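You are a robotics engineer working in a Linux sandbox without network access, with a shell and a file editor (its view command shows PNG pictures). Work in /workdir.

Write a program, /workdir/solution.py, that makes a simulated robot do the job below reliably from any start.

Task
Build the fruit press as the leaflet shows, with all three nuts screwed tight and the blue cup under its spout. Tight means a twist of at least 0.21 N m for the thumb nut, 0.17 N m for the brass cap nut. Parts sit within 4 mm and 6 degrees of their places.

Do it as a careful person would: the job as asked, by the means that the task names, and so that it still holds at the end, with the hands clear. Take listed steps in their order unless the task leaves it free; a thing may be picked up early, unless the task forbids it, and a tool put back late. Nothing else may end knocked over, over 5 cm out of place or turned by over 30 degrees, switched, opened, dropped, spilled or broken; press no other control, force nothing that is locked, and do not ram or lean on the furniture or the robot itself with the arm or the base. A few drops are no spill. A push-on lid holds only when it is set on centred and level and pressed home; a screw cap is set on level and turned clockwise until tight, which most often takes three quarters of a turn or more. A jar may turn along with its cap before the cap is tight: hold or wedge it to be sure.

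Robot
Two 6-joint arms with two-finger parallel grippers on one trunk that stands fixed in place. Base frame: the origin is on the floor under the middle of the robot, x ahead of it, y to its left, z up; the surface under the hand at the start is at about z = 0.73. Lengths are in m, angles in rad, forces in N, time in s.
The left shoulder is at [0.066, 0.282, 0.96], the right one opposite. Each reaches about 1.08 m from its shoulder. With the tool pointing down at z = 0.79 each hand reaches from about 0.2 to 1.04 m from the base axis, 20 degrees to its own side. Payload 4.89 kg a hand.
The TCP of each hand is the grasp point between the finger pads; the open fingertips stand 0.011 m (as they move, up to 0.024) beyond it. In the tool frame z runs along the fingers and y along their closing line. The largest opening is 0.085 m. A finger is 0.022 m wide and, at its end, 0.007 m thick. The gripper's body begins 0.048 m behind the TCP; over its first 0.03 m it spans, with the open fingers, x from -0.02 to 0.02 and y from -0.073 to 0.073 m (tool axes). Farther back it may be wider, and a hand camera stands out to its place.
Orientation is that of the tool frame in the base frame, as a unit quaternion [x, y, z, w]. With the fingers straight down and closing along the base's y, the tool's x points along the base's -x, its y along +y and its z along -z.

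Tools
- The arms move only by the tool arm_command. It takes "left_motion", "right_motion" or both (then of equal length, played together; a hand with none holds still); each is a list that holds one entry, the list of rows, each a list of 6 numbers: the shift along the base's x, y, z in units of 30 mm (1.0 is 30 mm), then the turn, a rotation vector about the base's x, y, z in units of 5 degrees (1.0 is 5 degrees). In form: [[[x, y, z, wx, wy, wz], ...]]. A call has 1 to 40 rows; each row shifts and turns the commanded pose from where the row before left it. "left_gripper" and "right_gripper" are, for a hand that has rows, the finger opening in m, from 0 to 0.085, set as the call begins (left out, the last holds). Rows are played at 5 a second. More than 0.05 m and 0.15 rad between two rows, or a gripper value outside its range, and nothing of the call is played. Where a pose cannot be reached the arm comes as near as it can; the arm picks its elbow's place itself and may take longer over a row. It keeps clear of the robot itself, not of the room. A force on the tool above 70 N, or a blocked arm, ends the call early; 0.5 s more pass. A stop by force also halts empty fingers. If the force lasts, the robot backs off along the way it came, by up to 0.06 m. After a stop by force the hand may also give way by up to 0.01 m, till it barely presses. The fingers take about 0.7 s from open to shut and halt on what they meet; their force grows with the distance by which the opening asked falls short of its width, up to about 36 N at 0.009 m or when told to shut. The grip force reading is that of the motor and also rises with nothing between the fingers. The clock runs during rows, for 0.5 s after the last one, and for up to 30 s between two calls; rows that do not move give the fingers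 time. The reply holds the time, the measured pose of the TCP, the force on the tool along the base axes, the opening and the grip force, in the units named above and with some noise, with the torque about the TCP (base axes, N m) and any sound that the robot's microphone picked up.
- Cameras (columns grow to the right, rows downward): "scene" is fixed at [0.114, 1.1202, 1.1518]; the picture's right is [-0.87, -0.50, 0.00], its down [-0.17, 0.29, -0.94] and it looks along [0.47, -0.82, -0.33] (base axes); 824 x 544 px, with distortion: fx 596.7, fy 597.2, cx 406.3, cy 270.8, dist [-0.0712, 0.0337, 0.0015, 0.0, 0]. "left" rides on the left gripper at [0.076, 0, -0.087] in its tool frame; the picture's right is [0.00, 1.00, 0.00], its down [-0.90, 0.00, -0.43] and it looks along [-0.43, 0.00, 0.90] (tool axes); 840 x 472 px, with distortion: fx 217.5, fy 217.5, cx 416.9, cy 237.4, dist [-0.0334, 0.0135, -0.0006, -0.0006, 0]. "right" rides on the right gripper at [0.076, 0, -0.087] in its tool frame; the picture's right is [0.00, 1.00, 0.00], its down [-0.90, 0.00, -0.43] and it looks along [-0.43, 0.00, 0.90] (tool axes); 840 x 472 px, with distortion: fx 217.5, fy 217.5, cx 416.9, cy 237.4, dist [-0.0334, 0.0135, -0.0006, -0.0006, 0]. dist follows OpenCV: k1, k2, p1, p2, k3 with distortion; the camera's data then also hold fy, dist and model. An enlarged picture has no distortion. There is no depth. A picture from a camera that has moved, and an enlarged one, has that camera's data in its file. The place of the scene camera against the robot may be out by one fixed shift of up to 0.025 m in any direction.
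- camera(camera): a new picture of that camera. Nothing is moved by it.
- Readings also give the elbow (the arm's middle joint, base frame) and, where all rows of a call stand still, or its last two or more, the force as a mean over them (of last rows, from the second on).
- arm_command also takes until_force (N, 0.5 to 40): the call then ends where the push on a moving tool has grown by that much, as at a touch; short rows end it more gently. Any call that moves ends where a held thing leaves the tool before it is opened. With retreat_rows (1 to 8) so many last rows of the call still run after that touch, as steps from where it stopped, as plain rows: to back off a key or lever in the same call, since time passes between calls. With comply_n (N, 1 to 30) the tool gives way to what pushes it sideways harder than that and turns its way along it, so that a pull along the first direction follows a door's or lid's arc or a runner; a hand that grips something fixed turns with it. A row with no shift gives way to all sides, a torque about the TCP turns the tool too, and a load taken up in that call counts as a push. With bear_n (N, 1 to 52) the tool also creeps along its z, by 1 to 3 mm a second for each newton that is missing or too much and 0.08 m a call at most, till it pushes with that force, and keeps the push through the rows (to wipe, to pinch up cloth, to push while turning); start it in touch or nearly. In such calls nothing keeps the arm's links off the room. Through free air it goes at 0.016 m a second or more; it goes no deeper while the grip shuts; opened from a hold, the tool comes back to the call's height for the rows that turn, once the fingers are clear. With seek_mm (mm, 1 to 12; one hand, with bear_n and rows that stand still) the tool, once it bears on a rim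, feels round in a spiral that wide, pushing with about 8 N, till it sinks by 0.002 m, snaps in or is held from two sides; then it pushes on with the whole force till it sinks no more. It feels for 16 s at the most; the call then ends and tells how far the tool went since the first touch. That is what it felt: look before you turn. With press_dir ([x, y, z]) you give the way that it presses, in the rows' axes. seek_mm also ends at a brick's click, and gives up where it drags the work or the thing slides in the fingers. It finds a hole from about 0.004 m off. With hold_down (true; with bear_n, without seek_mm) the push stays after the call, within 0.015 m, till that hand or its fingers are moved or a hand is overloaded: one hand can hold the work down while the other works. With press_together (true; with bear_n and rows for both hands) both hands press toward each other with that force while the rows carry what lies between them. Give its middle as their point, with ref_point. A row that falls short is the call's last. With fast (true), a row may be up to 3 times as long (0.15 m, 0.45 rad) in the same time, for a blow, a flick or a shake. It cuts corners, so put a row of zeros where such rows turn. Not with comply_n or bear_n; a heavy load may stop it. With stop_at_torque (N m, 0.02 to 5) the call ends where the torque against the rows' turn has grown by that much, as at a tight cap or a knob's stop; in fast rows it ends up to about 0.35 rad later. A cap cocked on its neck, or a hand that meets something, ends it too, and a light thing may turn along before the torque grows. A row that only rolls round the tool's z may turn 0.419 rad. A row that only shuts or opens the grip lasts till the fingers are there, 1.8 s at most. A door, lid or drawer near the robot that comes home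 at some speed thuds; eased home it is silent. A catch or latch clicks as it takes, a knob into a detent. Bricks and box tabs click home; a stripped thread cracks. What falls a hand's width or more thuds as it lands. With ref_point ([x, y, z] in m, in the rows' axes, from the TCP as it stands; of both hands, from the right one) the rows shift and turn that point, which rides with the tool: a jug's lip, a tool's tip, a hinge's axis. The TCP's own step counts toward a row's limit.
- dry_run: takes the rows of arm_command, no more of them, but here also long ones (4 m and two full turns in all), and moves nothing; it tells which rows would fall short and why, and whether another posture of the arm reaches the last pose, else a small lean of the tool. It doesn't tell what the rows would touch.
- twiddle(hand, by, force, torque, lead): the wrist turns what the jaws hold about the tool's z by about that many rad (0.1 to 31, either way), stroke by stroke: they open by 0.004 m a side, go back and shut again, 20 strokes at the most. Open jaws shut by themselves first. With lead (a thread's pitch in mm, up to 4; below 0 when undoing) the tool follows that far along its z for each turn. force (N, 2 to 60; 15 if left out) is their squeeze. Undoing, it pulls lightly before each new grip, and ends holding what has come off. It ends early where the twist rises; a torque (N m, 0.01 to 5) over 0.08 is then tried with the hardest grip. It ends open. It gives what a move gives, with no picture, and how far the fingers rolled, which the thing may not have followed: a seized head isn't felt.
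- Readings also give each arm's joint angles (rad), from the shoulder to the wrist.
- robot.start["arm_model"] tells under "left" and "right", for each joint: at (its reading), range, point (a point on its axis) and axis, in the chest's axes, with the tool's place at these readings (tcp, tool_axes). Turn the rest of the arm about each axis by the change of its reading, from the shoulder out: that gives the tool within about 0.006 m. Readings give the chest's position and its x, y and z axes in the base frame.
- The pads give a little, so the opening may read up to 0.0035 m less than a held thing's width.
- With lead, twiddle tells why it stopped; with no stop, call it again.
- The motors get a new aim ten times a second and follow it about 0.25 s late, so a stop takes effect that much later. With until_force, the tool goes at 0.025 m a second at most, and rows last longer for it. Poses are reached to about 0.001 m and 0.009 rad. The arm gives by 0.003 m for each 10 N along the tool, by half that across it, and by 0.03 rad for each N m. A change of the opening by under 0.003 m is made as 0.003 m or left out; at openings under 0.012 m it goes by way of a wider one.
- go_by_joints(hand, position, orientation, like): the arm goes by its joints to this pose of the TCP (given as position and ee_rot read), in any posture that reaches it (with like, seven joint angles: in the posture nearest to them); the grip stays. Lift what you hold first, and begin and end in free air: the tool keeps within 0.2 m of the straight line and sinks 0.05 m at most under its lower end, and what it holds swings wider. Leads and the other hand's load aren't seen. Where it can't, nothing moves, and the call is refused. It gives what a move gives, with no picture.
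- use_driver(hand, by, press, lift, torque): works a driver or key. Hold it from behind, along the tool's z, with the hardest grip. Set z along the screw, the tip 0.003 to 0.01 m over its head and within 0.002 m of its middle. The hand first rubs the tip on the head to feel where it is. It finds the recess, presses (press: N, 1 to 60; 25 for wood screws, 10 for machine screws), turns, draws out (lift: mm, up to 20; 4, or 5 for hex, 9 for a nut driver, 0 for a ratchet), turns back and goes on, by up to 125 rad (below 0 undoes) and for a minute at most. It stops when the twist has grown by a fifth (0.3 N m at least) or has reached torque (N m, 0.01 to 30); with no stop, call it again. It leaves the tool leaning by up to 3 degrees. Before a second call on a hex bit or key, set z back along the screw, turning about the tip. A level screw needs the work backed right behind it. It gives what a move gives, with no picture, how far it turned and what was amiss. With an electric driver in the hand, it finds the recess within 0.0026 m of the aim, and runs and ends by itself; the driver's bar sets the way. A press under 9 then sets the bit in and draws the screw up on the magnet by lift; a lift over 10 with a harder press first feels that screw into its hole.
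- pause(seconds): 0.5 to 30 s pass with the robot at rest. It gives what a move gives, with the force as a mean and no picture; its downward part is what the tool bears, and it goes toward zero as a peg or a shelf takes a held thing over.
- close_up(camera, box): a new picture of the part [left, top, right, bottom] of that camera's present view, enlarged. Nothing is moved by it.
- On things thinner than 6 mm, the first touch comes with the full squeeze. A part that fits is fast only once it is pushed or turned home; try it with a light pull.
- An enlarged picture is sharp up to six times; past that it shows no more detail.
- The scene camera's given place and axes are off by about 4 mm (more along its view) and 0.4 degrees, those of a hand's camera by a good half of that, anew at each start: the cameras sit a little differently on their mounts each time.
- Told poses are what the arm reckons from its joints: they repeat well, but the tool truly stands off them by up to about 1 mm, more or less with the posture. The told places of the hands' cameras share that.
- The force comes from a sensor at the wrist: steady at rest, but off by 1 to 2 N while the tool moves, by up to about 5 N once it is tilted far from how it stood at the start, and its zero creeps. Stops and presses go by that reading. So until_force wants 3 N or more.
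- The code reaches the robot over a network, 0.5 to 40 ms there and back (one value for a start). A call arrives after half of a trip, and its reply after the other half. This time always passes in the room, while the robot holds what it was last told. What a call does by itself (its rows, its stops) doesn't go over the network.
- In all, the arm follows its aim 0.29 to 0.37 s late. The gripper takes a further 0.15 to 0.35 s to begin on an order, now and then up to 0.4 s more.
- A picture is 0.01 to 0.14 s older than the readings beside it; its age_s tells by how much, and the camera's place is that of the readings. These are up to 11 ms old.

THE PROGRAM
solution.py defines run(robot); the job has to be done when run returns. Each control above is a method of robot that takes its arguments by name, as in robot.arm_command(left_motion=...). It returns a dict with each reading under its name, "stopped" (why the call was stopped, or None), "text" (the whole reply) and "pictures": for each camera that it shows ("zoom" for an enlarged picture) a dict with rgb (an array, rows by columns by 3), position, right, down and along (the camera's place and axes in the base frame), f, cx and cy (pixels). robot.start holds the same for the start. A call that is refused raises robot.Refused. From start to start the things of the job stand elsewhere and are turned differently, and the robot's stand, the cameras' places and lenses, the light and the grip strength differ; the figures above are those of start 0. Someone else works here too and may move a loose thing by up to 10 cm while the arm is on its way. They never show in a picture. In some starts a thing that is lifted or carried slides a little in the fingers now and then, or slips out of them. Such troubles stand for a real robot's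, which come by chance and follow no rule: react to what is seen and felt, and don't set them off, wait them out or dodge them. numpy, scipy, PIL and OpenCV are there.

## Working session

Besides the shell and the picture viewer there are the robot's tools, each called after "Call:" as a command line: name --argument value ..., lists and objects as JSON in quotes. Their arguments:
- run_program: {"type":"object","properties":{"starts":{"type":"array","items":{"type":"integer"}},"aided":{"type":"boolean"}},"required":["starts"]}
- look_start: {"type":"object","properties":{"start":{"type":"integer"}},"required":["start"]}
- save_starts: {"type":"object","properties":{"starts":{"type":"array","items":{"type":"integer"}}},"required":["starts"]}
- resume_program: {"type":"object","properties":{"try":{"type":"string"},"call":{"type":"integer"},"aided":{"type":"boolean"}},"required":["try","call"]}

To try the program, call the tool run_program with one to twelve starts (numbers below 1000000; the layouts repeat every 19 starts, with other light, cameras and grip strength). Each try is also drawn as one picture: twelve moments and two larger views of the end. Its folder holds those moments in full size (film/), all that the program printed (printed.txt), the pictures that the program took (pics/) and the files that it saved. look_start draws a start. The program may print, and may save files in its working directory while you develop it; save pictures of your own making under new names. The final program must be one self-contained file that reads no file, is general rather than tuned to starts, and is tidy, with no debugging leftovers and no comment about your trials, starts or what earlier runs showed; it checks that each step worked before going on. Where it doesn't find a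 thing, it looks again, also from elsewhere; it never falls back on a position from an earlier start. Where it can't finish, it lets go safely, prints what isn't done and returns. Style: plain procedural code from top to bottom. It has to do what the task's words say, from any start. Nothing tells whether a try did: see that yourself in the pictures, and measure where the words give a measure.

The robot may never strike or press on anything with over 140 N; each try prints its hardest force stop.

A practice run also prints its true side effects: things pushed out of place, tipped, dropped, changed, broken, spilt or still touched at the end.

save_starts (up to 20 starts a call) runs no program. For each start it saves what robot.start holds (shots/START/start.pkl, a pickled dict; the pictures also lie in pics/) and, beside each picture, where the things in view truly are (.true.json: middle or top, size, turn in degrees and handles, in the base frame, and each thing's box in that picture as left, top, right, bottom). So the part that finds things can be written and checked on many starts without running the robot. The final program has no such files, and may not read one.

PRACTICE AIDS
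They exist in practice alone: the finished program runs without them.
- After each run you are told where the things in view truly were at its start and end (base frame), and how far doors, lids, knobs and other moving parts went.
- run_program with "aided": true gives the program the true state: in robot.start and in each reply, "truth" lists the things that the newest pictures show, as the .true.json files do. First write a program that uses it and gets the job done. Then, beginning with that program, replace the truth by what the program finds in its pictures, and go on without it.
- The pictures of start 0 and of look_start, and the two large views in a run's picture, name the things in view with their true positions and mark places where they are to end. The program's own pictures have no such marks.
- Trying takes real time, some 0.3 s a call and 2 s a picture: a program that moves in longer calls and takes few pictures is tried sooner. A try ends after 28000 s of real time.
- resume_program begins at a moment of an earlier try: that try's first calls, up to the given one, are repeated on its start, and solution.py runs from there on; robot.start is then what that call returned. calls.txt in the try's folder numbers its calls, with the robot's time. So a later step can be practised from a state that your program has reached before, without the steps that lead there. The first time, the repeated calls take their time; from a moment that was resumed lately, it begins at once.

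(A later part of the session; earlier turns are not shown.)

View /workdir/m.png

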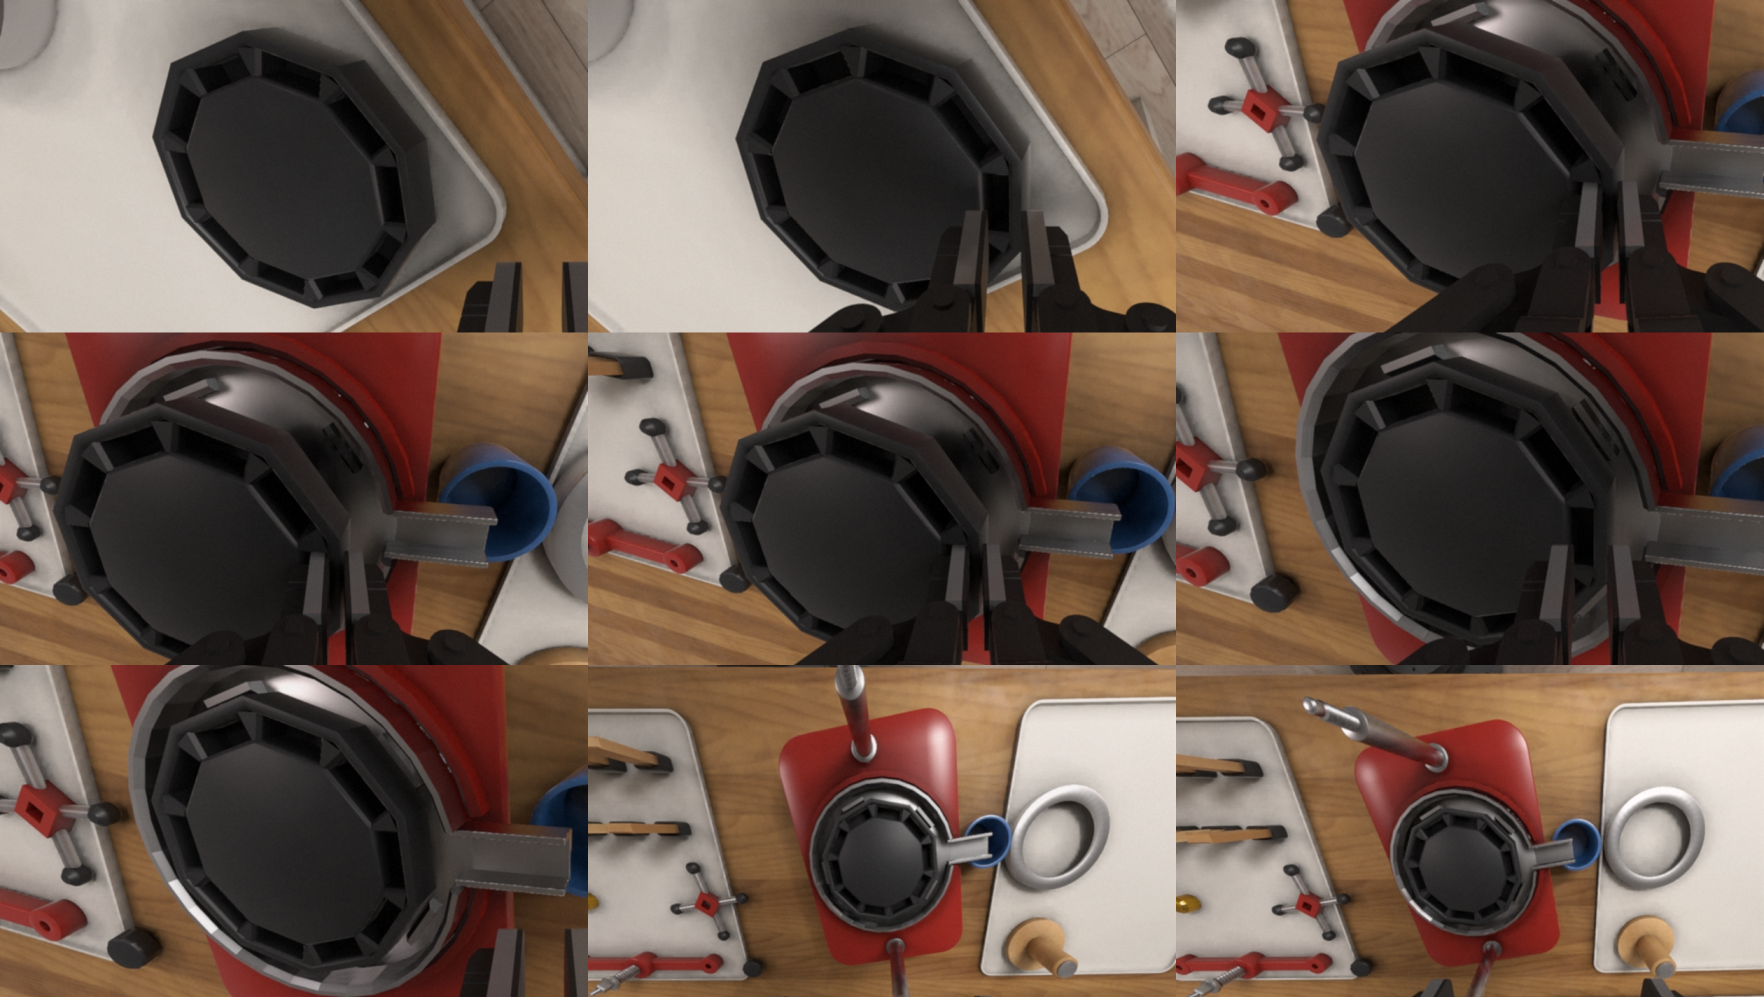

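```bash
cd /workdir; cat src/30_vision.py; cat src/35_search.py
```

```text
# ---------------------------------------------------------------- fitting shapes to pictures

NUDGES = [twist(1e-5 * axis) for axis in np.eye(6)]
FAR, NEAR = (0.008, 0.005, 0.003, 0.0015, 0.0008, 0.0005), (0.003, 0.0015, 0.0008, 0.0005)


def camera_of(view):
    return view["told"] @ MOUNT[view["hand"]]


def pixels(view, camera, points):
    q = (points - camera[:3, 3]) @ camera[:3, :3]
    depth = np.maximum(q[..., 2], 1e-3)
    x, y = q[..., 0] / depth, q[..., 1] / depth
    if "dist" in view:
        k1, k2, p1, p2 = view["dist"][:4]
        r2 = np.minimum(x * x + y * y, 6.0)
        gain = 1 + k1 * r2 + k2 * r2 * r2
        x, y = x * gain + 2 * p1 * x * y + p2 * (r2 + 2 * x * x), y * gain + p1 * (r2 + 2 * y * y) + 2 * p2 * x * y
    return np.stack([view["cx"] + view["f"] * x, view["cy"] + view.get("fy", view["f"]) * y], -1)


def at_points(view, field, points):
    """The values of a field, as large as the view's picture, where these points show in it."""
    uv = pixels(view, camera_of(view), points).round().astype(int)
    column, row = np.clip(uv, 0, np.subtract(field.shape[::-1], 1)).T
    return field[row, column]


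def outer_edges(model, eye):
    """Which of the model's edge points are on an outline or a crease for an eye at this place in its frame."""
    rays = (eye - model["points"]) / norm(eye - model["points"], axis=1)[:, None]
    f1, f2, along = ((rays * model[key]).sum(1) for key in ("n1", "n2", "tangents"))
    crease = (model["n1"] * model["n2"]).sum(1) < 0.85
    drawn = ((f1 * f2 < 0) | ((f1 > 0) & (f2 > 0) & crease)) & (np.abs(along) < 0.95)
    drawn[drawn] = ~hidden((model["points"] + 1e-4 * (model["n1"] + model["n2"]))[drawn], eye, model)
    return drawn


def visible_edges(view, model, T, others):
    """Indices of the model's edge points that this view should show."""
    camera, points = camera_of(view), apply(T, model["points"] + 1e-4 * (model["n1"] + model["n2"]))
    foot = np.clip(points[:, 2].min(initial=1), STATE["table"], STATE["table"] + TRAY_TOP)
    drawn = outer_edges(model, apply(inv(T), camera[:3, 3])) & (points[:, 2] > foot + 0.003)
    uv = pixels(view, camera, points)
    rows, columns = view["rgb"].shape[:2]
    index = np.flatnonzero(drawn & (uv > 5).all(1) & (uv < (columns - 6, rows - 6)).all(1))
    index = index[view["fresh"][uv[index, 1].astype(int), uv[index, 0].astype(int)] > 0]
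    for other, W in list(others) + view["fingers"]:
        local = apply(inv(W), np.vstack([points[index], camera[:3, 3]]))
        index = index[~hidden(local[:-1], local[-1], other)]
    return index


def without_known(view, things):
    """The view with the edges that these things account for masked out."""
    camera, fresh = camera_of(view), view["fresh"].copy()
    for k, (model, T) in enumerate(things):
        index = visible_edges(view, model, T, things[:k] + things[k + 1:])
        for point, along in zip(apply(T, model["points"][index]), 0.003 * model["tangents"][index] @ T[:3, :3].T):
            a, b = pixels(view, camera, np.array([point - along, point + along])).round().astype(int).tolist()
            cv2.line(fresh, a, b, 0, 2 + int(0.002 * view["f"] / ((point - camera[:3, 3]) @ camera[:3, 2])))
    return dict(view, fresh=fresh, fields={})


def edge_candidates(view, uv, normals, step):
    """The strongest colour edges along each normal: their offsets in pixels and their weights."""
    blur = round(max(0.8, 0.6 * step) * 2) / 2
    if blur not in view["blurred"]:
        view["blurred"][blur] = cv2.GaussianBlur(view["rgb"].astype(np.float32), (0, 0), blur)
    offsets = np.arange(-15, 16) * step
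    profile = 0
    for side in (-2.0, 0.0, 2.0):
        line = uv[:, None] + offsets[None, :, None] * normals[:, None] + side * (normals[:, ::-1] * (1, -1))[:, None]
        profile = profile + cv2.remap(view["blurred"][blur], line.astype(np.float32), None, cv2.INTER_LINEAR,
                                      borderMode=cv2.BORDER_REPLICATE) / 3
    change = profile[:, 2:] - profile[:, :-2]
    slope = norm(change - 0.5 * change.mean(2, keepdims=True), axis=2) / (profile[:, 1:-1].mean(2) + 60)
    before, here, after = slope[:, :-2], slope[:, 1:-1], slope[:, 2:]
    peaks = np.where((here > before) & (here >= after), here, 0)
    exact = offsets[2:-2] + step * 0.5 * (after - before) / np.maximum(2 * here - before - after, 1e-9)
    best = np.argsort(-peaks, axis=1)[:, :4]
    strength = np.take_along_axis(peaks, best, 1)
    weights = strength ** 3 / (strength ** 3 + 0.03 ** 3) * np.sqrt(strength / (strength[:, :1] + 1e-9))
    return np.where(strength > 0, np.take_along_axis(exact, best, 1), 0), weights


def measure_edges(view, points, tangents, reach):
    """Looks for edges within reach (m) across these world points."""
    camera = camera_of(view)
    uv = pixels(view, camera, points)
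    along = pixels(view, camera, points + 1e-4 * tangents) - uv
    normals = along[:, ::-1] * (1, -1) / (norm(along, axis=1)[:, None] + 1e-12)
    scale = view["f"] / np.median((points - camera[:3, 3]) @ camera[:3, 2])
    step = max(0.6, reach * scale / 12)
    return (uv, normals, step, scale) + edge_candidates(view, uv, normals, step)


def solve_edges(jacobian, offsets, weights, widths, prior, x):
    """The step that lays the most points on edges, each point choosing softly among its candidates."""
    dx = np.zeros(len(x))
    for shrink in (1.0, 1.0, 0.7, 0.7, 0.5, 0.5, 0.35, 0.35):
        width = np.maximum(widths * shrink, 0.9)[:, None]
        w = weights * np.exp(-0.5 * ((offsets - (jacobian @ dx)[:, None]) / width) ** 2)
        w = w / (w.sum(1, keepdims=True) + 0.25) / width ** 2
        H = (jacobian * w.sum(1)[:, None]).T @ jacobian + np.diag(prior ** -2.0)
        dx = np.linalg.solve(H, jacobian.T @ (w * offsets).sum(1) - x / prior ** 2)
    return dx


def fit_all(views, things, slack, reaches, others=(), mount=None, pivot=np.eye(4)):
    """Adjusts the poses of things, a list of (model, pose), and with mount that hand's camera too.

    slack gives how far a pose may move along and about the axes of pivot, a frame in the thing's own.
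    Returns the poses and their scores."""
    count = 6 * len(things)
    prior = np.maximum(np.r_[np.tile(slack, len(things)), [0.002] * 3 + [0.004] * 3], 1e-7)
    x = np.zeros(count + 6)
    first_mount = MOUNT[mount] if mount else None
    poses = [T for _, T in things]
    for reach in reaches:
        blocks = []
        for view in views:
            camera = camera_of(view)
            for k, (model, _) in enumerate(things):
                T = poses[k]
                rest = [(m, W) for j, ((m, _), W) in enumerate(zip(things, poses)) if j != k]
                index = visible_edges(view, model, T, list(others) + rest)
                if len(index) < 6:
                    continue
                P = model["points"][index]
                uv, normals, step, _, offsets, weights = measure_edges(
                    view, apply(T, P), model["tangents"][index] @ T[:3, :3].T, reach)
                J = np.zeros((len(P), len(x)))
                for i, nudge in enumerate(NUDGES):
                    if slack[i]:
                        moved = apply(T @ pivot @ nudge @ inv(pivot), P)
                        J[:, 6 * k + i] = ((pixels(view, camera, moved) - uv) * normals).sum(1) / 1e-5
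                    if mount:
                        J[:, count + i] = ((pixels(view, camera @ nudge, apply(T, P)) - uv) * normals).sum(1) / 1e-5
                blocks.append((J, offsets, weights, np.full(len(P), 5 * step if step > 0.6 else 2.0)))
        if not blocks:
            return poses, [0.0] * len(things)
        x += solve_edges(*map(np.concatenate, zip(*blocks)), prior, x)
        poses = [T @ pivot @ twist(x[6 * k:6 * k + 6]) @ inv(pivot) for k, (_, T) in enumerate(things)]
        if mount:
            MOUNT[mount] = first_mount @ twist(x[count:])
    placed = [(model, T) for (model, _), T in zip(things, poses)]
    return poses, [score(views, *placed[k], list(others) + placed[:k] + placed[k + 1:]) for k in range(len(placed))]


def fit(views, model, T, slack, reaches, others=(), pivot=np.eye(4)):
    slack = np.multiply(slack, [1, 1, 1, 1, 1, model["symmetry"] > 0])
    poses, scores = fit_all(views, [(model, T)], slack, reaches, others, pivot=pivot)
    return poses[0], scores[0]


def score(views, model, T, others=()):
    """The share of the model's visible edge points that lie on an edge in the pictures."""
    hits = [np.zeros(0)]
    for view in views:
        index = visible_edges(view, model, T, others)
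        if len(index) >= 6:
            _, _, _, scale, offsets, weights = measure_edges(
                view, apply(T, model["points"][index]), model["tangents"][index] @ T[:3, :3].T, 0)
            hits.append((weights * np.exp(-0.5 * (offsets / max(1.0, 0.0003 * scale)) ** 2)).max(1))
    hits = np.concatenate(hits)
    return hits.sum() / (len(hits) + 5)


# ---------------------------------------------------------------- searching pictures for parts

def coloured(rgb, colour):
    """How well each pixel has this colour, from 0 to 1."""
    r, g, b = np.moveaxis(np.log(rgb + 6.0), -1, 0)
    warm, yellow = r - g, g - b

    def above(value, limit, softness):
        return np.clip((value - limit) / softness + 0.5, 0, 1)

    grey = above(0.27, np.abs(warm), 0.1) * above(0.3, np.abs(yellow), 0.1)
    dark = grey * above(np.log(0.6 * np.percentile(rgb.max(-1), 90) + 6), np.maximum(r, b), 0.25)
    red = above(warm, 0.62, 0.15)
    return {"red": red, "dark": dark, "red or dark": np.maximum(red, dark), "grey": grey * (1 - 0.7 * dark),
            "blue": above(b - r, 0.45, 0.2), "brass": above(yellow - warm, 0.36, 0.16),
            "wood": above(r - b, 0.35, 0.15) * (1 - red)}[colour]


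def top_view(view, middle, z, radius, cell):
    """The picture and its mask as they would lie on the level z; rows run along y and columns along x."""
    steps = np.arange(-int(radius / cell), int(radius / cell) + 1) * cell
    x, y = np.meshgrid(middle[0] + steps, middle[1] + steps)
    uv = pixels(view, camera_of(view), np.stack([x, y, x * 0 + z], -1)).astype(np.float32)
    rgb = cv2.remap(cv2.GaussianBlur(view["rgb"].astype(np.float32), (0, 0), 0.7), uv, None, cv2.INTER_LINEAR,
                    borderMode=cv2.BORDER_REPLICATE)
    return rgb * BALANCE[view["hand"]], x, y, cv2.remap(view["fresh"], uv, None, cv2.INTER_NEAREST)


def edge_field(rgb):
    """Edge directions as doubled angles, with a strength that saturates."""
    smooth = cv2.GaussianBlur(rgb, (0, 0), 0.8)
    gx, gy = (cv2.Sobel(smooth, -1, dx, 1 - dx) / (8 * smooth.mean(2, keepdims=True) + 480) for dx in (1, 0))
    c, s = (gx * gx - gy * gy).sum(2), 2 * (gx * gy).sum(2)
    strength = np.hypot(c, s) + 0.025 ** 2
    return c / strength, s / strength


def outline_template(model, T, cell):
    """The outline and the filled area of a part from above, as correlation kernels.

    Of an upright part only the outline at its level counts; of a fallen one every direction counts alike."""
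    P, t = apply(T, model["points"]), model["tangents"] @ T[:3, :3].T
    solids = [apply(T, corners) for corners in model["solids"]]
    if tilt_of(T) < 0.01:
        upward = (model["n1"] + model["n2"])[:, 2] > -0.01
        keep = (np.abs(P[:, 2] - model["level"]) < 0.0045) & (np.abs(t[:, 2]) < 0.3) & upward
        solids = [Q for Q in solids if abs(Q[:, 2].max() - model["level"]) < 0.0045]
    else:
        keep = outer_edges(model, apply(inv(T), (0, 0, 10))) & (np.abs(t[:, 2]) < 0.7)
    half = int(np.abs(np.vstack(solids + [P[keep]])[:, :2]).max() / cell) + 3
    column, row = (np.round(P[keep, :2] / cell).astype(int) + half).T
    angle = 2 * np.arctan2(t[keep, 0], -t[keep, 1])
    weights = 1 / np.exp(3 * (tilt_of(T) >= 0.01) * np.cos(angle - angle[:, None])).sum(1)
    kernels = np.zeros((3, 2 * half + 1, 2 * half + 1), np.float32)
    np.add.at(kernels[0], (row, column), np.cos(angle) * weights / weights.sum())
    np.add.at(kernels[1], (row, column), np.sin(angle) * weights / weights.sum())
    for Q in solids:
        cv2.fillConvexPoly(kernels[2], cv2.convexHull(np.round(Q[:, :2] / cell).astype(np.int32) + half), 1)
    kernels[2] /= kernels[2].sum()
    return kernels


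def search(view, model, middle, radius, foot, count, rest=np.eye(4)):
    """The likeliest poses, with their values, of a part that rests on the height foot within radius of middle."""
    corners = apply(rest, model["corners"])
    level = model["level"] if tilt_of(rest) < 0.01 else 0.6 * corners[:, 2].max()
    symmetry = model["symmetry"] if abs(rest[2, 2]) > 0.99 else 1
    size = norm(corners[:, :2], axis=1).max()
    cell = 0.001 if size < 0.03 else 0.0015 if size < 0.07 else 0.002
    rgb, x, y, fresh = top_view(view, middle, foot + level, radius + size, cell)
    fields = [field * fresh for field in edge_field(rgb)] + [coloured(rgb, model["colour"]).astype(np.float32)]
    steps = int(2 * np.pi / symmetry * size / cell / 2.5) + 1 if symmetry else 1
    best, best_yaw = np.full(x.shape, -1.0), np.zeros(x.shape)
    for yaw in np.arange(steps) * 2 * np.pi / max(symmetry, 1) / steps:
        c, s, fill = (cv2.filter2D(f, -1, k, borderType=cv2.BORDER_CONSTANT)
                      for f, k in zip(fields, outline_template(model, frame(yaw=yaw) @ rest, cell)))
        value = (c + s + 0.2) * np.clip(fill / 0.7, 0, 1)
        best_yaw[value > best] = yaw
        best = np.maximum(best, value)
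    best[np.hypot(x - middle[0], y - middle[1]) > radius] = -1
    found = []
    while len(found) < count and best.max() > 0.3:
        peak = np.unravel_index(best.argmax(), best.shape)
        found.append((frame((x[peak], y[peak], foot), best_yaw[peak]) @ rest, best[peak]))
        best[np.hypot(x - x[peak], y - y[peak]) < max(0.012, size / 4)] = -1
    return found


def likeliest(views, model, T, moves, others, cell=0.001):
    """The pose T @ move whose edges lie best on those in the pictures, blurred to this cell size."""
    poses = T @ np.array(moves)
    turn = poses[:, :3, :3].transpose(0, 2, 1)
    value = np.zeros(len(poses))
    for view in views:
        camera = camera_of(view)
        index = visible_edges(view, model, T, others)
        index = index[::len(index) // 300 + 1]
        if len(index) >= 6:
            points = model["points"][index] @ turn + poses[:, None, :3, 3]
            uv = pixels(view, camera, points)
            along = pixels(view, camera, points + 1e-4 * model["tangents"][index] @ turn) - uv
            angle = 2 * np.arctan2(along[..., 0], -along[..., 1])
            zoom = round(min(1, norm(points[0].mean(0) - camera[:3, 3]) / view["f"] / cell), 2)
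            if zoom not in view["fields"]:
                rgb, fresh = (cv2.resize(np.float32(view[key]), None, fx=zoom, fy=zoom, interpolation=cv2.INTER_AREA)
                              for key in ("rgb", "fresh"))
                view["fields"][zoom] = [field * fresh for field in edge_field(rgb)]
            c, s = (cv2.remap(field, ((uv + 0.5) * zoom - 0.5).astype(np.float32), None, cv2.INTER_LINEAR)
                    for field in view["fields"][zoom])
            value += (c * np.cos(angle) + s * np.sin(angle)).sum(1)
    return poses[value.argmax()] if value.any() else T


def jolts(model, scale, count):
    """No move, then a scatter of small ones about the part's middle."""
    middle = frame(model["points"].mean(0))
    size = norm(model["corners"] - middle[:3, 3], axis=1).max()
    spread = np.r_[[0.004] * 3, np.multiply(min(0.005 / size, 0.25), (1, 1, model["symmetry"] > 0))]
    steps = np.random.default_rng(round(100 * scale)).normal(0, scale * spread, (count, 6))
    return [np.eye(4)] + [middle @ twist(x) @ inv(middle) for x in steps]


def polish(views, model, T, others, scales):
    """The best fit, with its score, that is reached from T by jolts of these sizes."""
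    middle, slack = frame(model["points"].mean(0)), (0.004, 0.004, 0.004, 0.1, 0.1, 0.1)
    for scale in scales:
        T, quality = max((fit(views, model, T @ jolt, slack, NEAR[:3], others, middle)
                          for jolt in jolts(model, scale, 8 * (scale > 0))), key=lambda result: result[1])
    return T, quality


def tumble(views, model, T, others):
    """The pose near T, however raised or tilted, that fits the views best, and its score."""
    middle = frame(model["points"].mean(0))
    ray = camera_of(views[0])[:3, 3] - (T @ middle)[:3, 3]
    tilts = [middle @ twist((0, 0, 0, *T[:3, :3].T @ (a, b, 0))) @ inv(middle)
             for a in np.arange(-3, 4) * 0.13 for b in np.arange(-3, 4) * 0.13]
    lifts = [inv(T) @ frame(ray / norm(ray) * lift) @ T for lift in np.arange(-0.008, 0.05, 0.004)]
    scales = (2.2, 1.8, 1.4, 1, 0.7, 0.4) if np.ptp(model["corners"], axis=0).max() > 0.14 else (1, 0.7, 0.4)
    T = likeliest(views, model, T, [lift @ tilt for lift in lifts for tilt in tilts], (), 0.0025 * scales[0])
    for scale in scales:
        T = likeliest(views, model, T, jolts(model, scale, 500), others, 0.0025 * scale)
    return polish(views, model, T, others, [0])


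def turns(count):
    return [frame(yaw=2 * np.pi * k / count) for k in range(count)]


def nearby(model):
    """Level moves of up to 12 mm and 16 degrees."""
    steps = np.arange(-12, 13, 2)
    angles = {0: [0], 1: range(-16, 17, 2)}.get(model["symmetry"], range(-6, 7, 2))
    return [at(x, y, 0, a) for x in steps for y in steps for a in angles]
```

```bash
cd /workdir; cat dev/cfg.json; cat dev/hooks.py; cat dev/x_steps.py; cat src/50_find.py; cat src/57_recover.py
```

```text
{"first":14,"last":15,"from":"065_start125","limit":1500}


# ================= dev hooks
import pickle as _pk, time as _time, os as _os, json as _json, traceback as _tb
_LOG = open('log.txt', 'w', buffering=1)
_N = [0]
_T0 = _time.time()
def note(*a):
    if a and isinstance(a[0], str) and a[0] in ('  identified', '== slide'):
        a = a[:-1]
    t = ' '.join(str(np.round(x, 2) if isinstance(x, (float, np.floating, np.ndarray)) else x) for x in a)
    _LOG.write(' ' + t.strip() if t.startswith('      resid') else '\n' + t); _LOG.flush()
def _mm(A, B):
    return '[%.1f %.1f %.1f | %.1f %.1f %.1f]' % tuple(np.r_[(B - A)[:3, 3] * 1000, np.degrees(turn_between(A, B))])
_call = call
class Overtime(BaseException): pass
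_LIMIT = _json.load(open('/workdir/dev/cfg.json')).get('limit', 5400)
def call(control, **a):
    if _time.time() - _T0 > _LIMIT: raise Overtime()
    r = _call(control, **a); _N[0] += 1
    if control not in ('close_up', 'camera'):
        h = a.get('hand') or ('left' if 'left_motion' in a else 'right')
        o = {k: (round(v, 4) if isinstance(v, float) else v) for k, v in a.items() if 'motion' not in k}
        note('    #%d %.0fs %s %s n=%d' % (_N[0], r['time'], control[:3], h[0], len(a.get(h + '_motion', [[]])[0])), o or '', r[h + '_position'], 'F', r[h + '_wrist_force'], 'w', str(r[h + '_width']), str(r[h + '_gripper_force']), (r['stopped'] or '').replace('the force on the tool changed by as much as was asked', 'TOUCH').split('; the commanded')[0][:260],
             *[l for l in r['text'].split('\n') if 'sound' in l or 'hear' in l or (control == 'twiddle' and not l.startswith(('left_', 'right_', 'chest', 'time', 'left j', 'right j')))])
    return r
exec(open('/workdir/dev/draw.py').read())
def keep(tag, views, things, others=()):
    _os.makedirs('ov', exist_ok=True)
    for k, v in enumerate(views):
        cv2.imwrite('ov/%04d_%s_%d.jpg' % (_N[0], tag.replace(' ', ''), k), overlay(v, list(things), others, crop=False), [1, 85])
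def strip(v):
    return dict(v, blurred={}, fields={})

_identify = identify
def identify(views, name, places, guesses=()):
    t0 = _time.time(); res = _identify(views, name, places, guesses)
    _pk.dump(dict(name=name, places=places, guesses=list(guesses), views=[strip(x) for x in views], WORLD=dict(WORLD), LOST=dict(LOST), BUILT=dict(BUILT), HOME=dict(HOME), MOUNT=dict(MOUNT), BALANCE=dict(BALANCE), table=STATE['table'], truth=READINGS.get('truth'), res=res), open('id%04d.pkl' % _N[0], 'wb'))
    return res

_RECORDS = ('READINGS', 'AIM', 'BASE', 'LENS', 'BALANCE', 'CAMERA', 'MOUNT', 'WORLD', 'HELD', 'HOME', 'LOST', 'BUILT')
def _save(k):
    d = {n: globals()[n] for n in _RECORDS if n != 'READINGS'}; d['LENS'] = {h: strip(v) for h, v in LENS.items()}
    d['STATE'] = {a: b for a, b in STATE.items() if a != 'robot'}; d['N'] = _N[0]
    _pk.dump(d, open('state%s.pkl' % (k if isinstance(k, str) else '%02d' % k), 'wb'))
    if not isinstance(k, str): note('STEP', k, 'after call', _N[0], 'real', round(_time.time() - _T0))
_note = note
def note(*a):
    _note(*a)
    if a and isinstance(a[0], str) and a[0] == 'SETBACK': _save('S%d' % _N[0])
def run(robot):
    cfg = _json.load(open('/workdir/dev/cfg.json')); first = 0
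    try:
        if 'arm_model' in robot.start and robot.start['time'] < 0.1:
            begin(robot); assert persist(survey)
            for n, T in WORLD.items():
                if 'holder' not in n and n[:5] != 'stave': note(n, np.round(T[:3, 3], 4).tolist(), np.degrees(yaw_of(T)))
            note('table', STATE['table'] * 1000, *[_mm(np.eye(4), MOUNT[h]) for h in HANDS])
            _save('C'); assert persist(clear_cup_place)
        else:
            first = cfg['first']; d = _pk.load(open('/workdir/runs/%s/state%s.pkl' % (cfg['from'], cfg.get('state', '%02d' % first)), 'rb'))
            for n in _RECORDS[1:-1]: globals()[n].update(d.get(n, {}))
            BUILT.update(d['BUILT'] if isinstance(d['BUILT'], dict) else {n: {'pan': 'stand', 'cup': 'stand', 'floor': 'pan', 'crossbar': 'stand'}.get(n, 'floor' if kind_of(n) in ('stave', 'hoop', 'plunger') else 'crossbar') for n in d['BUILT']}); STATE.update(dict(wary=0.0, leftward=2, margin=0.002, dice=np.random.default_rng(0)), **d['STATE'], robot=robot); READINGS.update(robot.start); _N[0] = d['N']
            for h in HANDS:
                LENS[h].setdefault('fields', {}); LENS[h].setdefault('fresh', np.ones(LENS[h]['rgb'].shape[:2], np.uint8))
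                if norm((AIM[h] - tool(h))[:3, 3]) > 0.0015: AIM[h] = tool(h)
        if 'tray 1' not in WORLD: add_trays()
        exec(cfg.get('pre', ''), globals()); k = first - 1
        for k, step in list(enumerate(leaflet_steps()))[first:cfg['last'] + 1]:
            _save(k)
            if not ((k not in (13, 14, 15) or persist(check_hoop if k == 15 else check_staves)) and persist(install, *step)):
                note('GIVEUP', k, step[0]); print('GIVEUP', k)
                for hand in HANDS: withdraw(hand)
                return
        _save(k + 1)
        if cfg['last'] >= 19:
            note('DONE', persist(check_cup))
            for hand in HANDS: withdraw(hand)
        if cfg.get('post'): exec(open('/workdir/dev/' + cfg['post']).read(), globals())
    except (Exception, Overtime):
        note('FAIL', _tb.format_exc())

def add_trays():
    if 'tray 1' in WORLD: return
    R=WORLD['holder 2']@at(y=35); R=frame(np.r_[R[:2,3],STATE['table']],yaw_of(R))
    WORLD['tray 1']=R@at(y=91.3*np.sign(apply(inv(R),HOME['crossbar'][:3,3])[1]))
    P=HOME['pan']; WORLD['tray 0']=frame(np.r_[P[:2,3],STATE['table']],yaw_of(P))@at(67,-88.5,0,-0.8); HOME.update({n:WORLD[n] for n in ('tray 0','tray 1')})


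# ---------------------------------------------------------------- finding the parts

ROUGH = (0.006, 0.006, 0, 0, 0, 0.1)
UPRIGHT = (0.004, 0.004, 0.003, 0, 0, 0.08)
FREE = (0.004, 0.004, 0.003, 0.05, 0.05, 0.08)
SURE, FOUND, LIKELY = 0.45, 0.35, 0.2
STATIONS = [(x, y) for x in (0, 0.18, -0.14) for y in (0.3, 0, -0.3, 0.5, -0.5)]


def hand_near(spot):
    return min(HANDS, key=lambda hand: norm(spot - BASE[hand][:2]))


def lies_low(name, T):
    """Whether the part is lower than the underside of the stand's plate."""
    return corners_of(name, T)[:, 2].max() < STATE["table"] + UNDERSIDE / 1000


def vacant(name, T):
    """Whether a part at this pose would stand clear of all the known ones; a fallen one may lie under the press."""
    if kind_of(name) == "tray":
        return all(apart(T, WORLD[other]) > 0.3 for other in WORLD if kind_of(other) == "tray")
    corners = corners_of(name, T)
    points = (corners + corners.mean(0)) / 2
    heights = height_map(0, name, "leaflet", ground=name in LOST and lies_low(name, T))
    return (heights[cells(points)] > points[:, 2] + 0.003).mean() < 0.3


def sighting(view, name, spot, radius):
    """How convincing the best match for the part in this view is, and its pose."""
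    model, others = model_of(name), scenery(name)
    best = (0.0, None)
    foot = STATE["table"] + (0 if kind_of(name) in ("stand", "tray") else TRAY_TOP)
    for T, value in search(view, model, spot, radius, foot, 3 if model["symmetry"] == 1 else 6):
        if value * 0.85 > best[0] and vacant(name, T):
            T = likeliest([view], model, T, nearby(model), others)
            if model["symmetry"] == 1:
                T = likeliest([view], model, T, turns(180), others)
            T, quality = fit([view], model, T, ROUGH, (0.005, 0.003, 0.0015, 0.001), others)
            shown = len(visible_edges(view, model, T, others)) / (len(visible_edges(view, model, T, ())) + 1e-6)
            if value * quality * shown > best[0] and vacant(name, T):
                best = (value * quality * shown, T)
    return best


def find(name, spots, seen=()):
    """Looks for a part in the views already taken, then from above one spot after the other."""
    WORLD.pop(name, None)
    best = (0.0, None)
    for k, (view, spot) in enumerate(list(seen) + [(None, spot) for spot in spots]):
        if best[0] > SURE or (best[0] > LIKELY and k >= max(len(seen), 2)):
            break
        try:
            view = view or look_over(hand_near(spot), spot, 0.19, yaw=0.6 * (-1) ** k)
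        except Setback:
            continue
        best = max(best, sighting(view, name, spot, 0.24), key=lambda match: match[0])
    if best[0] < LIKELY:
        raise Setback(f"the {kind_of(name)} is nowhere to be seen")
    WORLD[name] = best[1]


def credit(views, name, T):
    """How far a pose can be believed: the part has room and support, is mostly in sight and has its own colour."""
    model = model_of(name)
    inside = apply(T, model["points"] - 0.0012 * (model["n1"] + model["n2"]))
    support = height_map(0.004, name, "leaflet")[cells(inside)].max()
    if not (STATE["table"] - 0.003 < corners_of(name, T)[:, 2].min() < support + 0.016 and vacant(name, T)):
        return 0.0
    colours, whole = [0.0], 0
    for view in views:
        if name not in view["fields"]:
            view["fields"][name] = coloured(view["rgb"] * BALANCE[view["hand"]], model["colour"])
        colours += list(at_points(view, view["fields"][name], inside[visible_edges(view, model, T, scenery(name))]))
        whole += outer_edges(model, apply(inv(T), camera_of(view)[:3, 3])).sum()
    return min(1, np.mean(colours) / 0.6) * min(1, len(colours) / whole / 0.7)


def poses_about(name, T):
    """The part's resting poses, turned every way, with its middle where the pose T has it."""
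    middle = model_of(name)["points"].mean(0)
    poses = [turn @ rest for rest in rests_of(name) for turn in turns(18 if abs(rest[2, 2]) < 0.99 else 1)]
    return [frame(apply(T, middle) - apply(pose, middle)) @ pose for pose in poses]


def leaders(views, name, fits):
    """(value, pose) of the best three fits that differ, best first."""
    best = []
    for value, T in sorted(((quality * credit(views, name, T), T) for T, quality in fits), key=lambda m: -m[0]):
        if len(best) < 3 and all(norm((T - other)[:3, 2:] * (1, 60)) > 0.5 for _, other in best):
            best.append((value, T))
    return best


def identify(views, name, places, guesses=()):
    """The leading poses of a part that lies any way up at one of these places (middle, radius, foot)."""
    model, others = model_of(name), scenery(name)
    views, middle = [without_known(view, others) for view in views], model["corners"].mean(0)
    matches = [match for view, rest, (spot, radius, foot) in product(views, rests_of(name), places)
               for match in search(view, model, spot, radius, STATE["table"] + foot, 8, rest)]
    guesses, seeds = list(guesses) + [T for T, _ in sorted(matches, key=lambda match: -match[1])], []
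    for T in guesses:
        if len(seeds) < 30 and all(norm((T - seed)[:3] @ np.r_[middle, 1]) + 0.03 * norm((T - seed)[:3, 2]) > 0.012
                                   for seed in seeds):
            seeds.append(T)
    fits = [tumble(views, model, T, others) for T in seeds]
    fits += [polish(views, model, T, others, [0]) for T in guesses[:250]]
    fits += [polish(views, model, pose, others, [0]) for _, T in leaders(views, name, fits)[:2]
             for pose in poses_about(name, T)]
    fits = [polish(views, model, T, others, (0.7, 0.4)) for _, T in leaders(views, name, fits)]
    return leaders(views, name, fits)


def views_of(spot, radius, height, foot=0.0, out=0.0):
    """Three pictures of a spot, from round about it or from so far out from the press as to see under it."""
    asides, yaw = ((0, 0), (-0.03, 0.09), (-0.03, -0.09)), 0.0
    if out:
        away = np.arctan2(*(spot - WORLD["stand"][:2, 3])[::-1])
        asides = apply(frame(yaw=away), [(out - 0.06, 0, 0), (out, 0.07, 0), (out, -0.07, 0)])[:, :2]
        yaw = wrap(away + np.pi / 2, np.pi)
    return [look_over(hand_near(spot), spot, radius, height, yaw, aside, foot) for aside in asides]


def look_for(name, spot, under):
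    """The best match (value, pose) round the spot, or under the press there, after a second look from close by."""
    corners, stand = model_of(name)["corners"], WORLD.get("stand", np.eye(4))
    size = norm(corners - corners.mean(0), axis=1).max()
    views = views_of(spot, 0.11, 0.14, out=0.21) if under else views_of(spot, 0.17, 0.3)
    places = [(spot, 0.15, TRAY_TOP)]
    if not under and norm(spot - stand[:2, 3]) < 0.2:
        places += [(stand[:2, 3], 0.12, PLATE_TOP / 1000)]
        places += [(stand[:2, 3], 0.07, WORLD[other][2, 3] + model_of(other)["level"] - STATE["table"])
                   for other in ("floor", "hoop") if other in BUILT]
    rough = [T for value, T in identify(views, name, places) if value > LIKELY]
    keep("wide" + name, views, [(model_of(name), T) for T in rough[:1]], scenery(name))
    if not rough:
        return 0.0, None
    middle = apply(rough[0], corners.mean(0))[:2]
    foot = max(0, apply(rough[0], corners)[:, 2].min() - STATE["table"])
    gap = outside(middle[None], corners_of("stand", stand))[0]
    out = min(0.21, 0.12 - 2 * min(gap, 0)) if gap < 0.035 and lies_low(name, rough[0]) else 0
    views = views_of(middle, size + 0.01, 0.1 + size, foot, out)
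    matches = identify(views, name, [(middle, 0.02, foot)], rough)
    keep("close" + name, views, [(model_of(name), matches[0][1])], scenery(name))
    note("  identified", name, *["%.2f t%.0f" % (q, np.degrees(tilt_of(T))) for q, T in matches[:6]], (middle, foot, rough, views))
    return matches[0]


def recover(name, near):
    """Finds a part that has fallen or been moved, at one spot after the other. A stave needs the best evidence."""
    for place in places_of(name):
        foot = place[2, 3] - STATE["table"]
        if foot > 0.13 and norm(place[:2, 3] - near) < 0.02:
            views = views_of(near, norm(model_of(name)["corners"], axis=1).max(), 0.12, foot)
            T, quality = tumble(views, model_of(name), place, scenery(name))
            note("  on its place?", name, _mm(place, T), quality)
            if quality > SURE:
                WORLD[name] = T
                return
    spots = [near + 0.22 * np.array([0.87 * i, j + i % 2 / 2]) for i in range(-2, 3) for j in range(-3, 4)]
    spots = [(spot, False) for spot in sorted(spots, key=lambda spot: norm(spot - near))[:19]
             if norm(spot - near) < 0.01 or 0.25 < spot[0] < 0.95]
    if name != "stand" and any(lies_low(name, frame((0, 0, STATE["table"])) @ rest) for rest in rests_of(name)):
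        edges = apply(WORLD["stand"], [(0.09, 0, 0), (-0.09, 0, 0), (0, 0.05, 0), (0, -0.05, 0)])[:, :2]
        spots[4:4] = [(spot, True) for spot in sorted(edges, key=lambda spot: norm(spot - near))]
    spots += [(STATE["dice"].normal(near, 0.06), False) for _ in range(4)]
    best, enough = (0.0, None), SURE if kind_of(name) == "stave" else FOUND
    for k, (spot, under) in enumerate(spots):
        try:
            best = max(best, look_for(name, spot, under), key=lambda match: match[0])
        except Setback as setback:
            print(f"Setback: {setback}.")
< truncated lines 263-296 >
...ch side has the gap."""
    middle = np.array([0.55, 0.15])
    value, T = max((sighting(LENS[hand], "stand", middle, 0.4) for hand in HANDS), key=lambda match: match[0])
    if value > SURE:
        WORLD["stand"] = T
    else:
        find("stand", [middle + offset for offset in STATIONS])
    take_turn("left")
    across = wrap(yaw_of(WORLD["stand"]) + np.pi / 2, np.pi)
    travel("left", frame(apply(WORLD["stand"], (0, 0, PLATE_TOP / 1000 + 0.045)), across) @ DOWN, 0)
    STATE["squeeze"] = 1.22 * READINGS["left_gripper_force"]
    if not feel_down("left", 0.05):
        raise Setback("the stand's plate was not felt")
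    STATE["table"] = tool("left")[2, 3] - fingertip(0) - PLATE_TOP / 1000
    rise("left", 0.02)
    views = calibrate("left", "stand", [((x, 0, STUD_TOP), roll) for x, roll in (
        (POST_X, -2.3), (POST_X, -0.7), (POST_X, 0.9), (-POST_X, 2.3), (-POST_X, 0))])
    WORLD["stand"] = max((WORLD["stand"] @ frame(yaw=a) for a in (0, np.pi)), key=lambda T: score(views, RING_BACK, T))


def survey():
    """Finds every part, and calibrates the right camera on the staves."""
    for hand in HANDS:
        if tool(hand)[2, 3] < STATE["table"] + 0.25:
            rise(hand, STATE["table"] + 0.3 - tool(hand)[2, 3])
    WORLD.clear()
    find_stand()
    left, middle, right = stations()[:3]
    seen = [(look_over("left", spot, 0.19), spot) for spot in (middle, left)][::-1]
    seen.append((look_over("right", right, 0.19), right))
    for name in ("cup", "floor", "hoop", "pan", "plunger"):
        find(name, stations(), seen)
    behind = max(corners_of(name, WORLD[name])[:, 0].max() for name in WORLD if name != "stand")
    WORLD["leaflet"] = frame((behind + 0.04, left[1], STATE["table"]))
    for name in ("rack", "crossbar"):
        find(name, stations(), seen[::-1])
    calibrate("right", "rack", [((0, 35, 88), -2.2), ((0, 35, 88), 0), ((0, -35, 88), 2.2), ((56, -35, 88), 0.8)])
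    rack = WORLD.pop("rack")
    for k, (x, y) in enumerate(RACK):
        WORLD[f"stave {k}"] = WORLD[f"holder {k}"] = rack @ frame((x / 1000, y / 1000, 0))
    for name in ("crossbar", "handwheel", "cap nut", "thumb nut 0", "thumb nut 1"):
        find(name, stations(), seen[::-1])
    find("tray 0", stations(), seen)
    find("tray 1", stations(), seen[::-1])
    HOME.update((name, T) for name, T in WORLD.items() if name != "leaflet")


# ---------------------------------------------------------------- making room and mending mishaps

def room_at(name, points, height=0.04):
    """How far these points are from the things other than the part that stand higher than this."""
    low = np.uint8(height_map(0, name) < STATE["table"] + height)
    return cv2.distanceTransform(low, cv2.DIST_L2, 5)[cells(points)] * MAP_CELL


def beyond(spots):
    """How far the spots lie outside the part of the table that is known from the things that stood on it."""
    return np.maximum(outside(spots, np.vstack([corners_of(name, T) for name, T in HOME.items()])), 0)


def free_spot(name, spacing, way_to):
    """The first way that way_to gives for a frame at an open spot on the table or a tray, or None."""
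    radius = max(0.03, np.ptp(model_of(name)["corners"], axis=0).max() / 2) + 0.008
    spots = np.array(list(product(np.arange(0.3, 1.0, spacing), np.arange(-0.6, 0.95, spacing))))
    spots = spots[beyond(spots) < 0.005]
    for other, T in WORLD.items():
        gaps = outside(spots, corners_of(other, T))
        spots = spots[(np.abs(gaps) if kind_of(other) == "tray" else gaps) > radius]
    costs = 0.2 * norm(spots - WORLD[name][:2, 3], axis=1) - np.minimum(room_at(name, spots), 0.15)
    points = np.c_[spots, height_map(0)[cells(spots)]]
    return next(filter(None, (way_to(frame(point)) for point in points[np.argsort(costs)[:400]])), None)


def set_down(hand, T):
    """Sets the held part on the table or a tray, in the pose T."""
    carry(hand, shifted(T, dz=0.045))
    lower(hand, T, 0.02)
    let_go(hand)


def move_aside(name, hand, source, grip, goal):
    """Takes the part, draws it out from under the press if it lies there, and sets it down at the goal."""
    note("== move", name, hand, "call", _N[0], np.degrees([tilt_of(source), tilt_of(goal), np.pi - tilt_of(source @ grip), np.pi - tilt_of(goal @ grip)]), goal[:3, 3])
    pick(hand, name, source, grip)
    rise(hand, 0.028, 0.008)
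    points = apply(AIM[hand] @ HELD[hand][1], model_of(name)["points"])
    away = (AIM[hand] - WORLD["stand"])[:3, 3] * (1, 1, 0) / apart(AIM[hand], WORLD["stand"])
    if points[:, 2].max() < STATE["table"] + 0.06:
        depth = outside(points[:, :2], corners_of("stand", WORLD["stand"])).min()
        glide(hand, shifted(AIM[hand], *away * max(0, 0.01 - 1.4 * depth)), 0.006, until_force=10)
    set_down(hand, goal)


def way_by(holds, name, goals):
    """The first of the holds (hand, pose, grip) that brings the part to one of the goals, with that goal."""
    for hand, source, grip in holds:
        way = plan(hand, name, source, goals, 0.02, [grip])
        if way:
            return hand, way[1], grip, goals[way[3]]
    return None


def hand_over(name, givers, goals, entry):
    """Has one of the givers set the part down where the other hand can take it on to one of the goals."""
    for giver in givers:
        taker = HANDS[giver == "left"]

        def way_to(spot):
            above = spot[:3, 3] + (0, 0, 0.18)
            return (all(arm_points(hand, pointing_down(hand, above)) is not None for hand in HANDS)
                    and plan(taker, name, spot, goals, entry)
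                    and way_by([(giver, WORLD[name], grip) for grip in grips_of(name)], name, equal_poses(name, spot)))

        reaches = any(ranked(taker, name, goals, grip, entry + 0.025) for grip in grips_of(name))
        way = reaches and free_spot(name, 0.015, way_to)
        if way:
            return move_aside(name, *way)
    raise Setback(f"neither hand can bring the {kind_of(name)} to its place")


def holds_of(name, T, grips):
    """The first few (hand, pose, grip) by which a fallen part at T can be taken."""
    ends = [T, T @ at(z=88) @ DOWN] if kind_of(name) == "stave" else [T]
    return list(islice(((hand, pose, grip) for grip in grips for pose in ends for hand in HANDS
                        if ranked(hand, name, equal_poses(name, pose), grip, hover_height(name))), 40))


def open_ways(name, drag):
    """Each (spot, shift, pose after it) for sliding a part, first those that give it most room and catch on least.

    A lying stave swings round where it is pushed near an end, or where it meets something."""
    T, local = WORLD[name], model_of(name)["points"]
    middle, ground = apply(T, local.mean(0)), height_map(0, name, ground=lies_low(name, T))
    lying, ways = kind_of(name) == "stave" and abs(T[2, 2]) < 0.4, []
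    for lever, turn in product((-0.03, 0, 0.03) if lying else (0,), turns(48)):
        spot, shifts = middle + lever * T[:3, 2], np.arange(41 if drag else 9 if lever else 21)[:, None] * 0.005
        swing = (not drag) * np.cross(spot - middle, turn[:3, 0])[2] / (0.024 ** 2 + lever ** 2)
        poses = [frame(spot + s * turn[:3, 0], s[0] * swing) @ frame(-spot) @ T for s in shifts]
        ends = np.vstack([apply(pose, local) for pose in poses])
        room = sum(np.minimum(room_at(name, ends, height), enough)
                   for height, enough in ((0.04, 0.07), (0.012, 0.035), (0.007, 0.025))) - 0.5 * beyond(ends)
        caught = (ground[cells(ends)] > ends[:, 2] + 0.002).reshape(len(poses), -1)
        whole, near = (0.25 * np.maximum(share - share[0], 0).cumsum() for share in (
            caught.mean(1), caught[:, np.argsort(norm(apply(T, local) - spot, axis=1))[:len(local) // 4]].mean(1)))
        costs = (np.minimum(whole, 0.025) + near if lying else whole) - room.reshape(len(poses), -1).mean(1)
        ways += [(STATE["dice"].normal(costs[k] + 0.1 * shifts[k, 0], 0.004), spot, shifts[k] * turn[:3, 0], poses[k])
                 for k in range(2, len(poses), 2 + 2 * drag)]
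    return [way[1:] for way in sorted(ways, key=lambda way: way[0])]


def touches(name, spot, shift, drag):
    """A scatter of poses, ever more slanted, for the shut fingers on a stave's spot or else just behind the part."""
    T, dice, points = WORLD[name], STATE["dice"], apply(WORLD[name], model_of(name)["points"])
    if drag:
        point = spot + (0, 0, np.abs(T[2, :2]) @ (0.012, 0.0045) + 0.002)
    else:
        foot = points[points[:, 2] < points[:, 2].min() + 0.025]
        start = spot if outside(spot[None], foot) < 0 else foot.mean(0)
        line = np.r_[start[:2], foot[:, 2].min() + 0.002] - np.arange(99)[:, None] * 0.002 * shift / norm(shift)
        point = line[np.argmax(outside(line, foot) > 0.014)]
    for lean in np.linspace(0, 1, 120):
        slant = twist(np.r_[0, 0, 0, lean * frame(yaw=dice.uniform(0, 2 * np.pi))[:3, 0]])
        attitude = slant @ frame(yaw=np.arctan2(shift[1], shift[0]) + dice.integers(4) * np.pi / 2) @ DOWN
        tips = apply(attitude, hand_points(0))
        yield shifted(attitude, *point - tips[tips[:, 2] < tips[:, 2].min() + 0.0005].mean(0))


def slide_out(name, grips):
    """Pushes a part that is hemmed in to a more open place, if it can to one where one of the grips has room.

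    A stave on the bare table can also be dragged under the fingertips."""
    STATE["slides"] += 1
    if STATE["slides"] > 10:
        raise DeadEnd(f"the {kind_of(name)} cannot be got out of where it lies")
    drag = bool(kind_of(name) == "stave" and abs(WORLD[name][2, 2]) < 0.4 and STATE["dice"].random() < 0.8
                and corners_of(name, WORLD[name])[:, 2].min() < STATE["table"] + 0.003)
    ways = open_ways(name, drag)[:150]

    def clear(hand, T, steps, *without):
        heights, ground = (height_map(STATE["margin"], *without, ground=low) for low in (False, True))
        return all(headroom(hand, shifted(T, *step), 0, heights, ground=ground) > 0 for step in steps)

    for spot, shift, _ in chain((way for way in ways if holds_of(name, way[2], grips)), ways):
        stroke = shift if drag else shift * (1 + 0.005 / norm(shift))
        for T, hand in product(touches(name, spot, shift, drag), HANDS):
            out = -0.06 * T[:3, 2]
            if (clear(hand, T, np.linspace(0.03 * drag * out, out, 3))
                    and clear(hand, T, [*np.linspace(0, stroke, 12), stroke + out / 2], name)
                    and all(headroom(hand, shifted(T, *out + s), 0, height_map(0.004)) > 0 for s in (0, stroke))):
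                note("== slide", name, hand, "call", _N[0], shift * 1000, np.degrees(np.pi - tilt_of(T)), drag, _)
                take_turn(hand)
                travel(hand, shifted(T, *out), 0)
                touched = glide(hand, T, 0.004, until_force=5)
                if drag and (touched or feel_down(hand, 0.008, 5)):
                    rows = rows_between(AIM[hand], shifted(AIM[hand], *stroke), 0.006)
                    play(hand, [STILL] * 3 + rows + [STILL], bear_n=8, press_dir=[0, 0, -1], until_force=20)
                elif not touched:
                    glide(hand, shifted(T, *stroke), 0.004, until_force=8)
                WORLD[name] = shifted(WORLD[name], *(tool(hand) - T)[:2, 3])
                rise(hand, 0.004)
                glide(hand, shifted(AIM[hand], *out), 0.01)
                return
    raise Setback(f"there is no room to take up the {kind_of(name)}")


def set_upright(name):
    """Stands a fallen part up, with the hand slanted one way to take it and the other way to set it down.

    A squat part may be let go a little short of upright. Where one move won't do, the part is first laid on its side
    in a place from which it will; where it can't be taken at all, it is first slid out."""
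    kind = kind_of(name)
    grips, short = cross_grips(name) if kind in ACROSS else [], 0 if kind == "stave" else 18
    firm = holds_of(name, WORLD[name], [grip for grip in grips if STATE["dice"].random() < 0.7])
    holds = firm or (kind == "stave" and holds_of(name, WORLD[name], odd_grips(name)))

    def poses(spot, tilt):
        return [spot @ turn @ rest for rest in resting(name, tilt) for turn in turns(12)]

    def way_to(spot):
        if all(arm_points(hand, pointing_down(hand, spot[:3, 3] + (0, 0, 0.1))) is None for hand, _, _ in holds):
            return None
        side, upright = FALLS[kind][0] + short * (tilt_of(WORLD[name]) > 2.4), poses(spot, short)
        ways = (way_by(holds, name, [goal]) for goal in poses(spot, side))
        return way_by(firm, name, upright) or next(
            (way for way in ways if way and way_by(holds_of(name, way[3], grips), name, upright)), None)

    way = holds and free_spot(name, 0.04, way_to)
    if way:
        move_aside(name, *way)
    else:
        slide_out(name, grips[::3])
    lose(name)
    tidy_up()


def clear_cup_place():
    """Drags the stand back by its ring if a tray reaches into the place where the cup has to stand."""
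    for _ in range(3):
        place = WORLD["stand"] @ at(y=-CUP_OUT)
        view = look_over("left", place[:2, 3], 0.07, 0.27)
        rgb, x, y, _ = top_view(view, place[:2, 3], STATE["table"] + TRAY_TOP, 0.05, 0.001)
        tray = cv2.medianBlur(coloured(rgb, "grey").astype(np.float32), 5) > 0.6
        across, back, _ = apply(inv(place), np.c_[x[tray], y[tray], x[tray]]).T
        inside = (np.hypot(across, back) < 0.0275) & (back < 0)
        keep("room", [view], [(model_of("cup"), place)])
        depth = (back[inside] + np.sqrt(0.0275 ** 2 - across[inside] ** 2)).max(initial=0)
        if depth < 0.001:
            return
        note("  tray reaches in by", depth * 1000)
        way = plan("left", "stand", WORLD["stand"], [WORLD["stand"]], 0.1)
        if not way:
            break
        pick("left", "stand", *way[1:3])
        glide("left", shifted(AIM["left"], *place[:2, 1] * (depth + 0.009)), 0.003)
        let_go("left")
        measure("left", "stand", WORLD["stand"], viewpoints("left", "stand", AIM["left"])[::-1])
        WORLD["stand"] = frame(np.r_[WORLD["stand"][:2, 3], STATE["table"]], yaw_of(WORLD["stand"]))
    raise Setback("the cup's place could not be cleared")


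def put_down_here(hand):
    name = HELD[hand][0]
    if feel_down(hand, 0.19, 6) or feel_down(hand, 0.19, 6):
        let_go(hand)
        lose(name)


def put_back(hand):
    """Sets the held part down where it last stood or, if it can't go there, right under the hand."""
    name, hold = HELD[hand]
    homes = equal_poses(name, HOME[name])
    options = ranked(hand, name, homes, inv(hold), 0.05)
    if options:
        set_down(hand, homes[options[0][1]])
    else:
        put_down_here(hand)


def tidy_up():
    """Empties the hands and finds what has gone missing."""
    for hand in list(HELD):
        put_back(hand)
    for name, spot in list(LOST.items()):
        recover(name, spot)
        note("  found again", name, WORLD[name][:3, 3] * 1000, np.degrees(tilt_of(WORLD[name])))
        del LOST[name]
```

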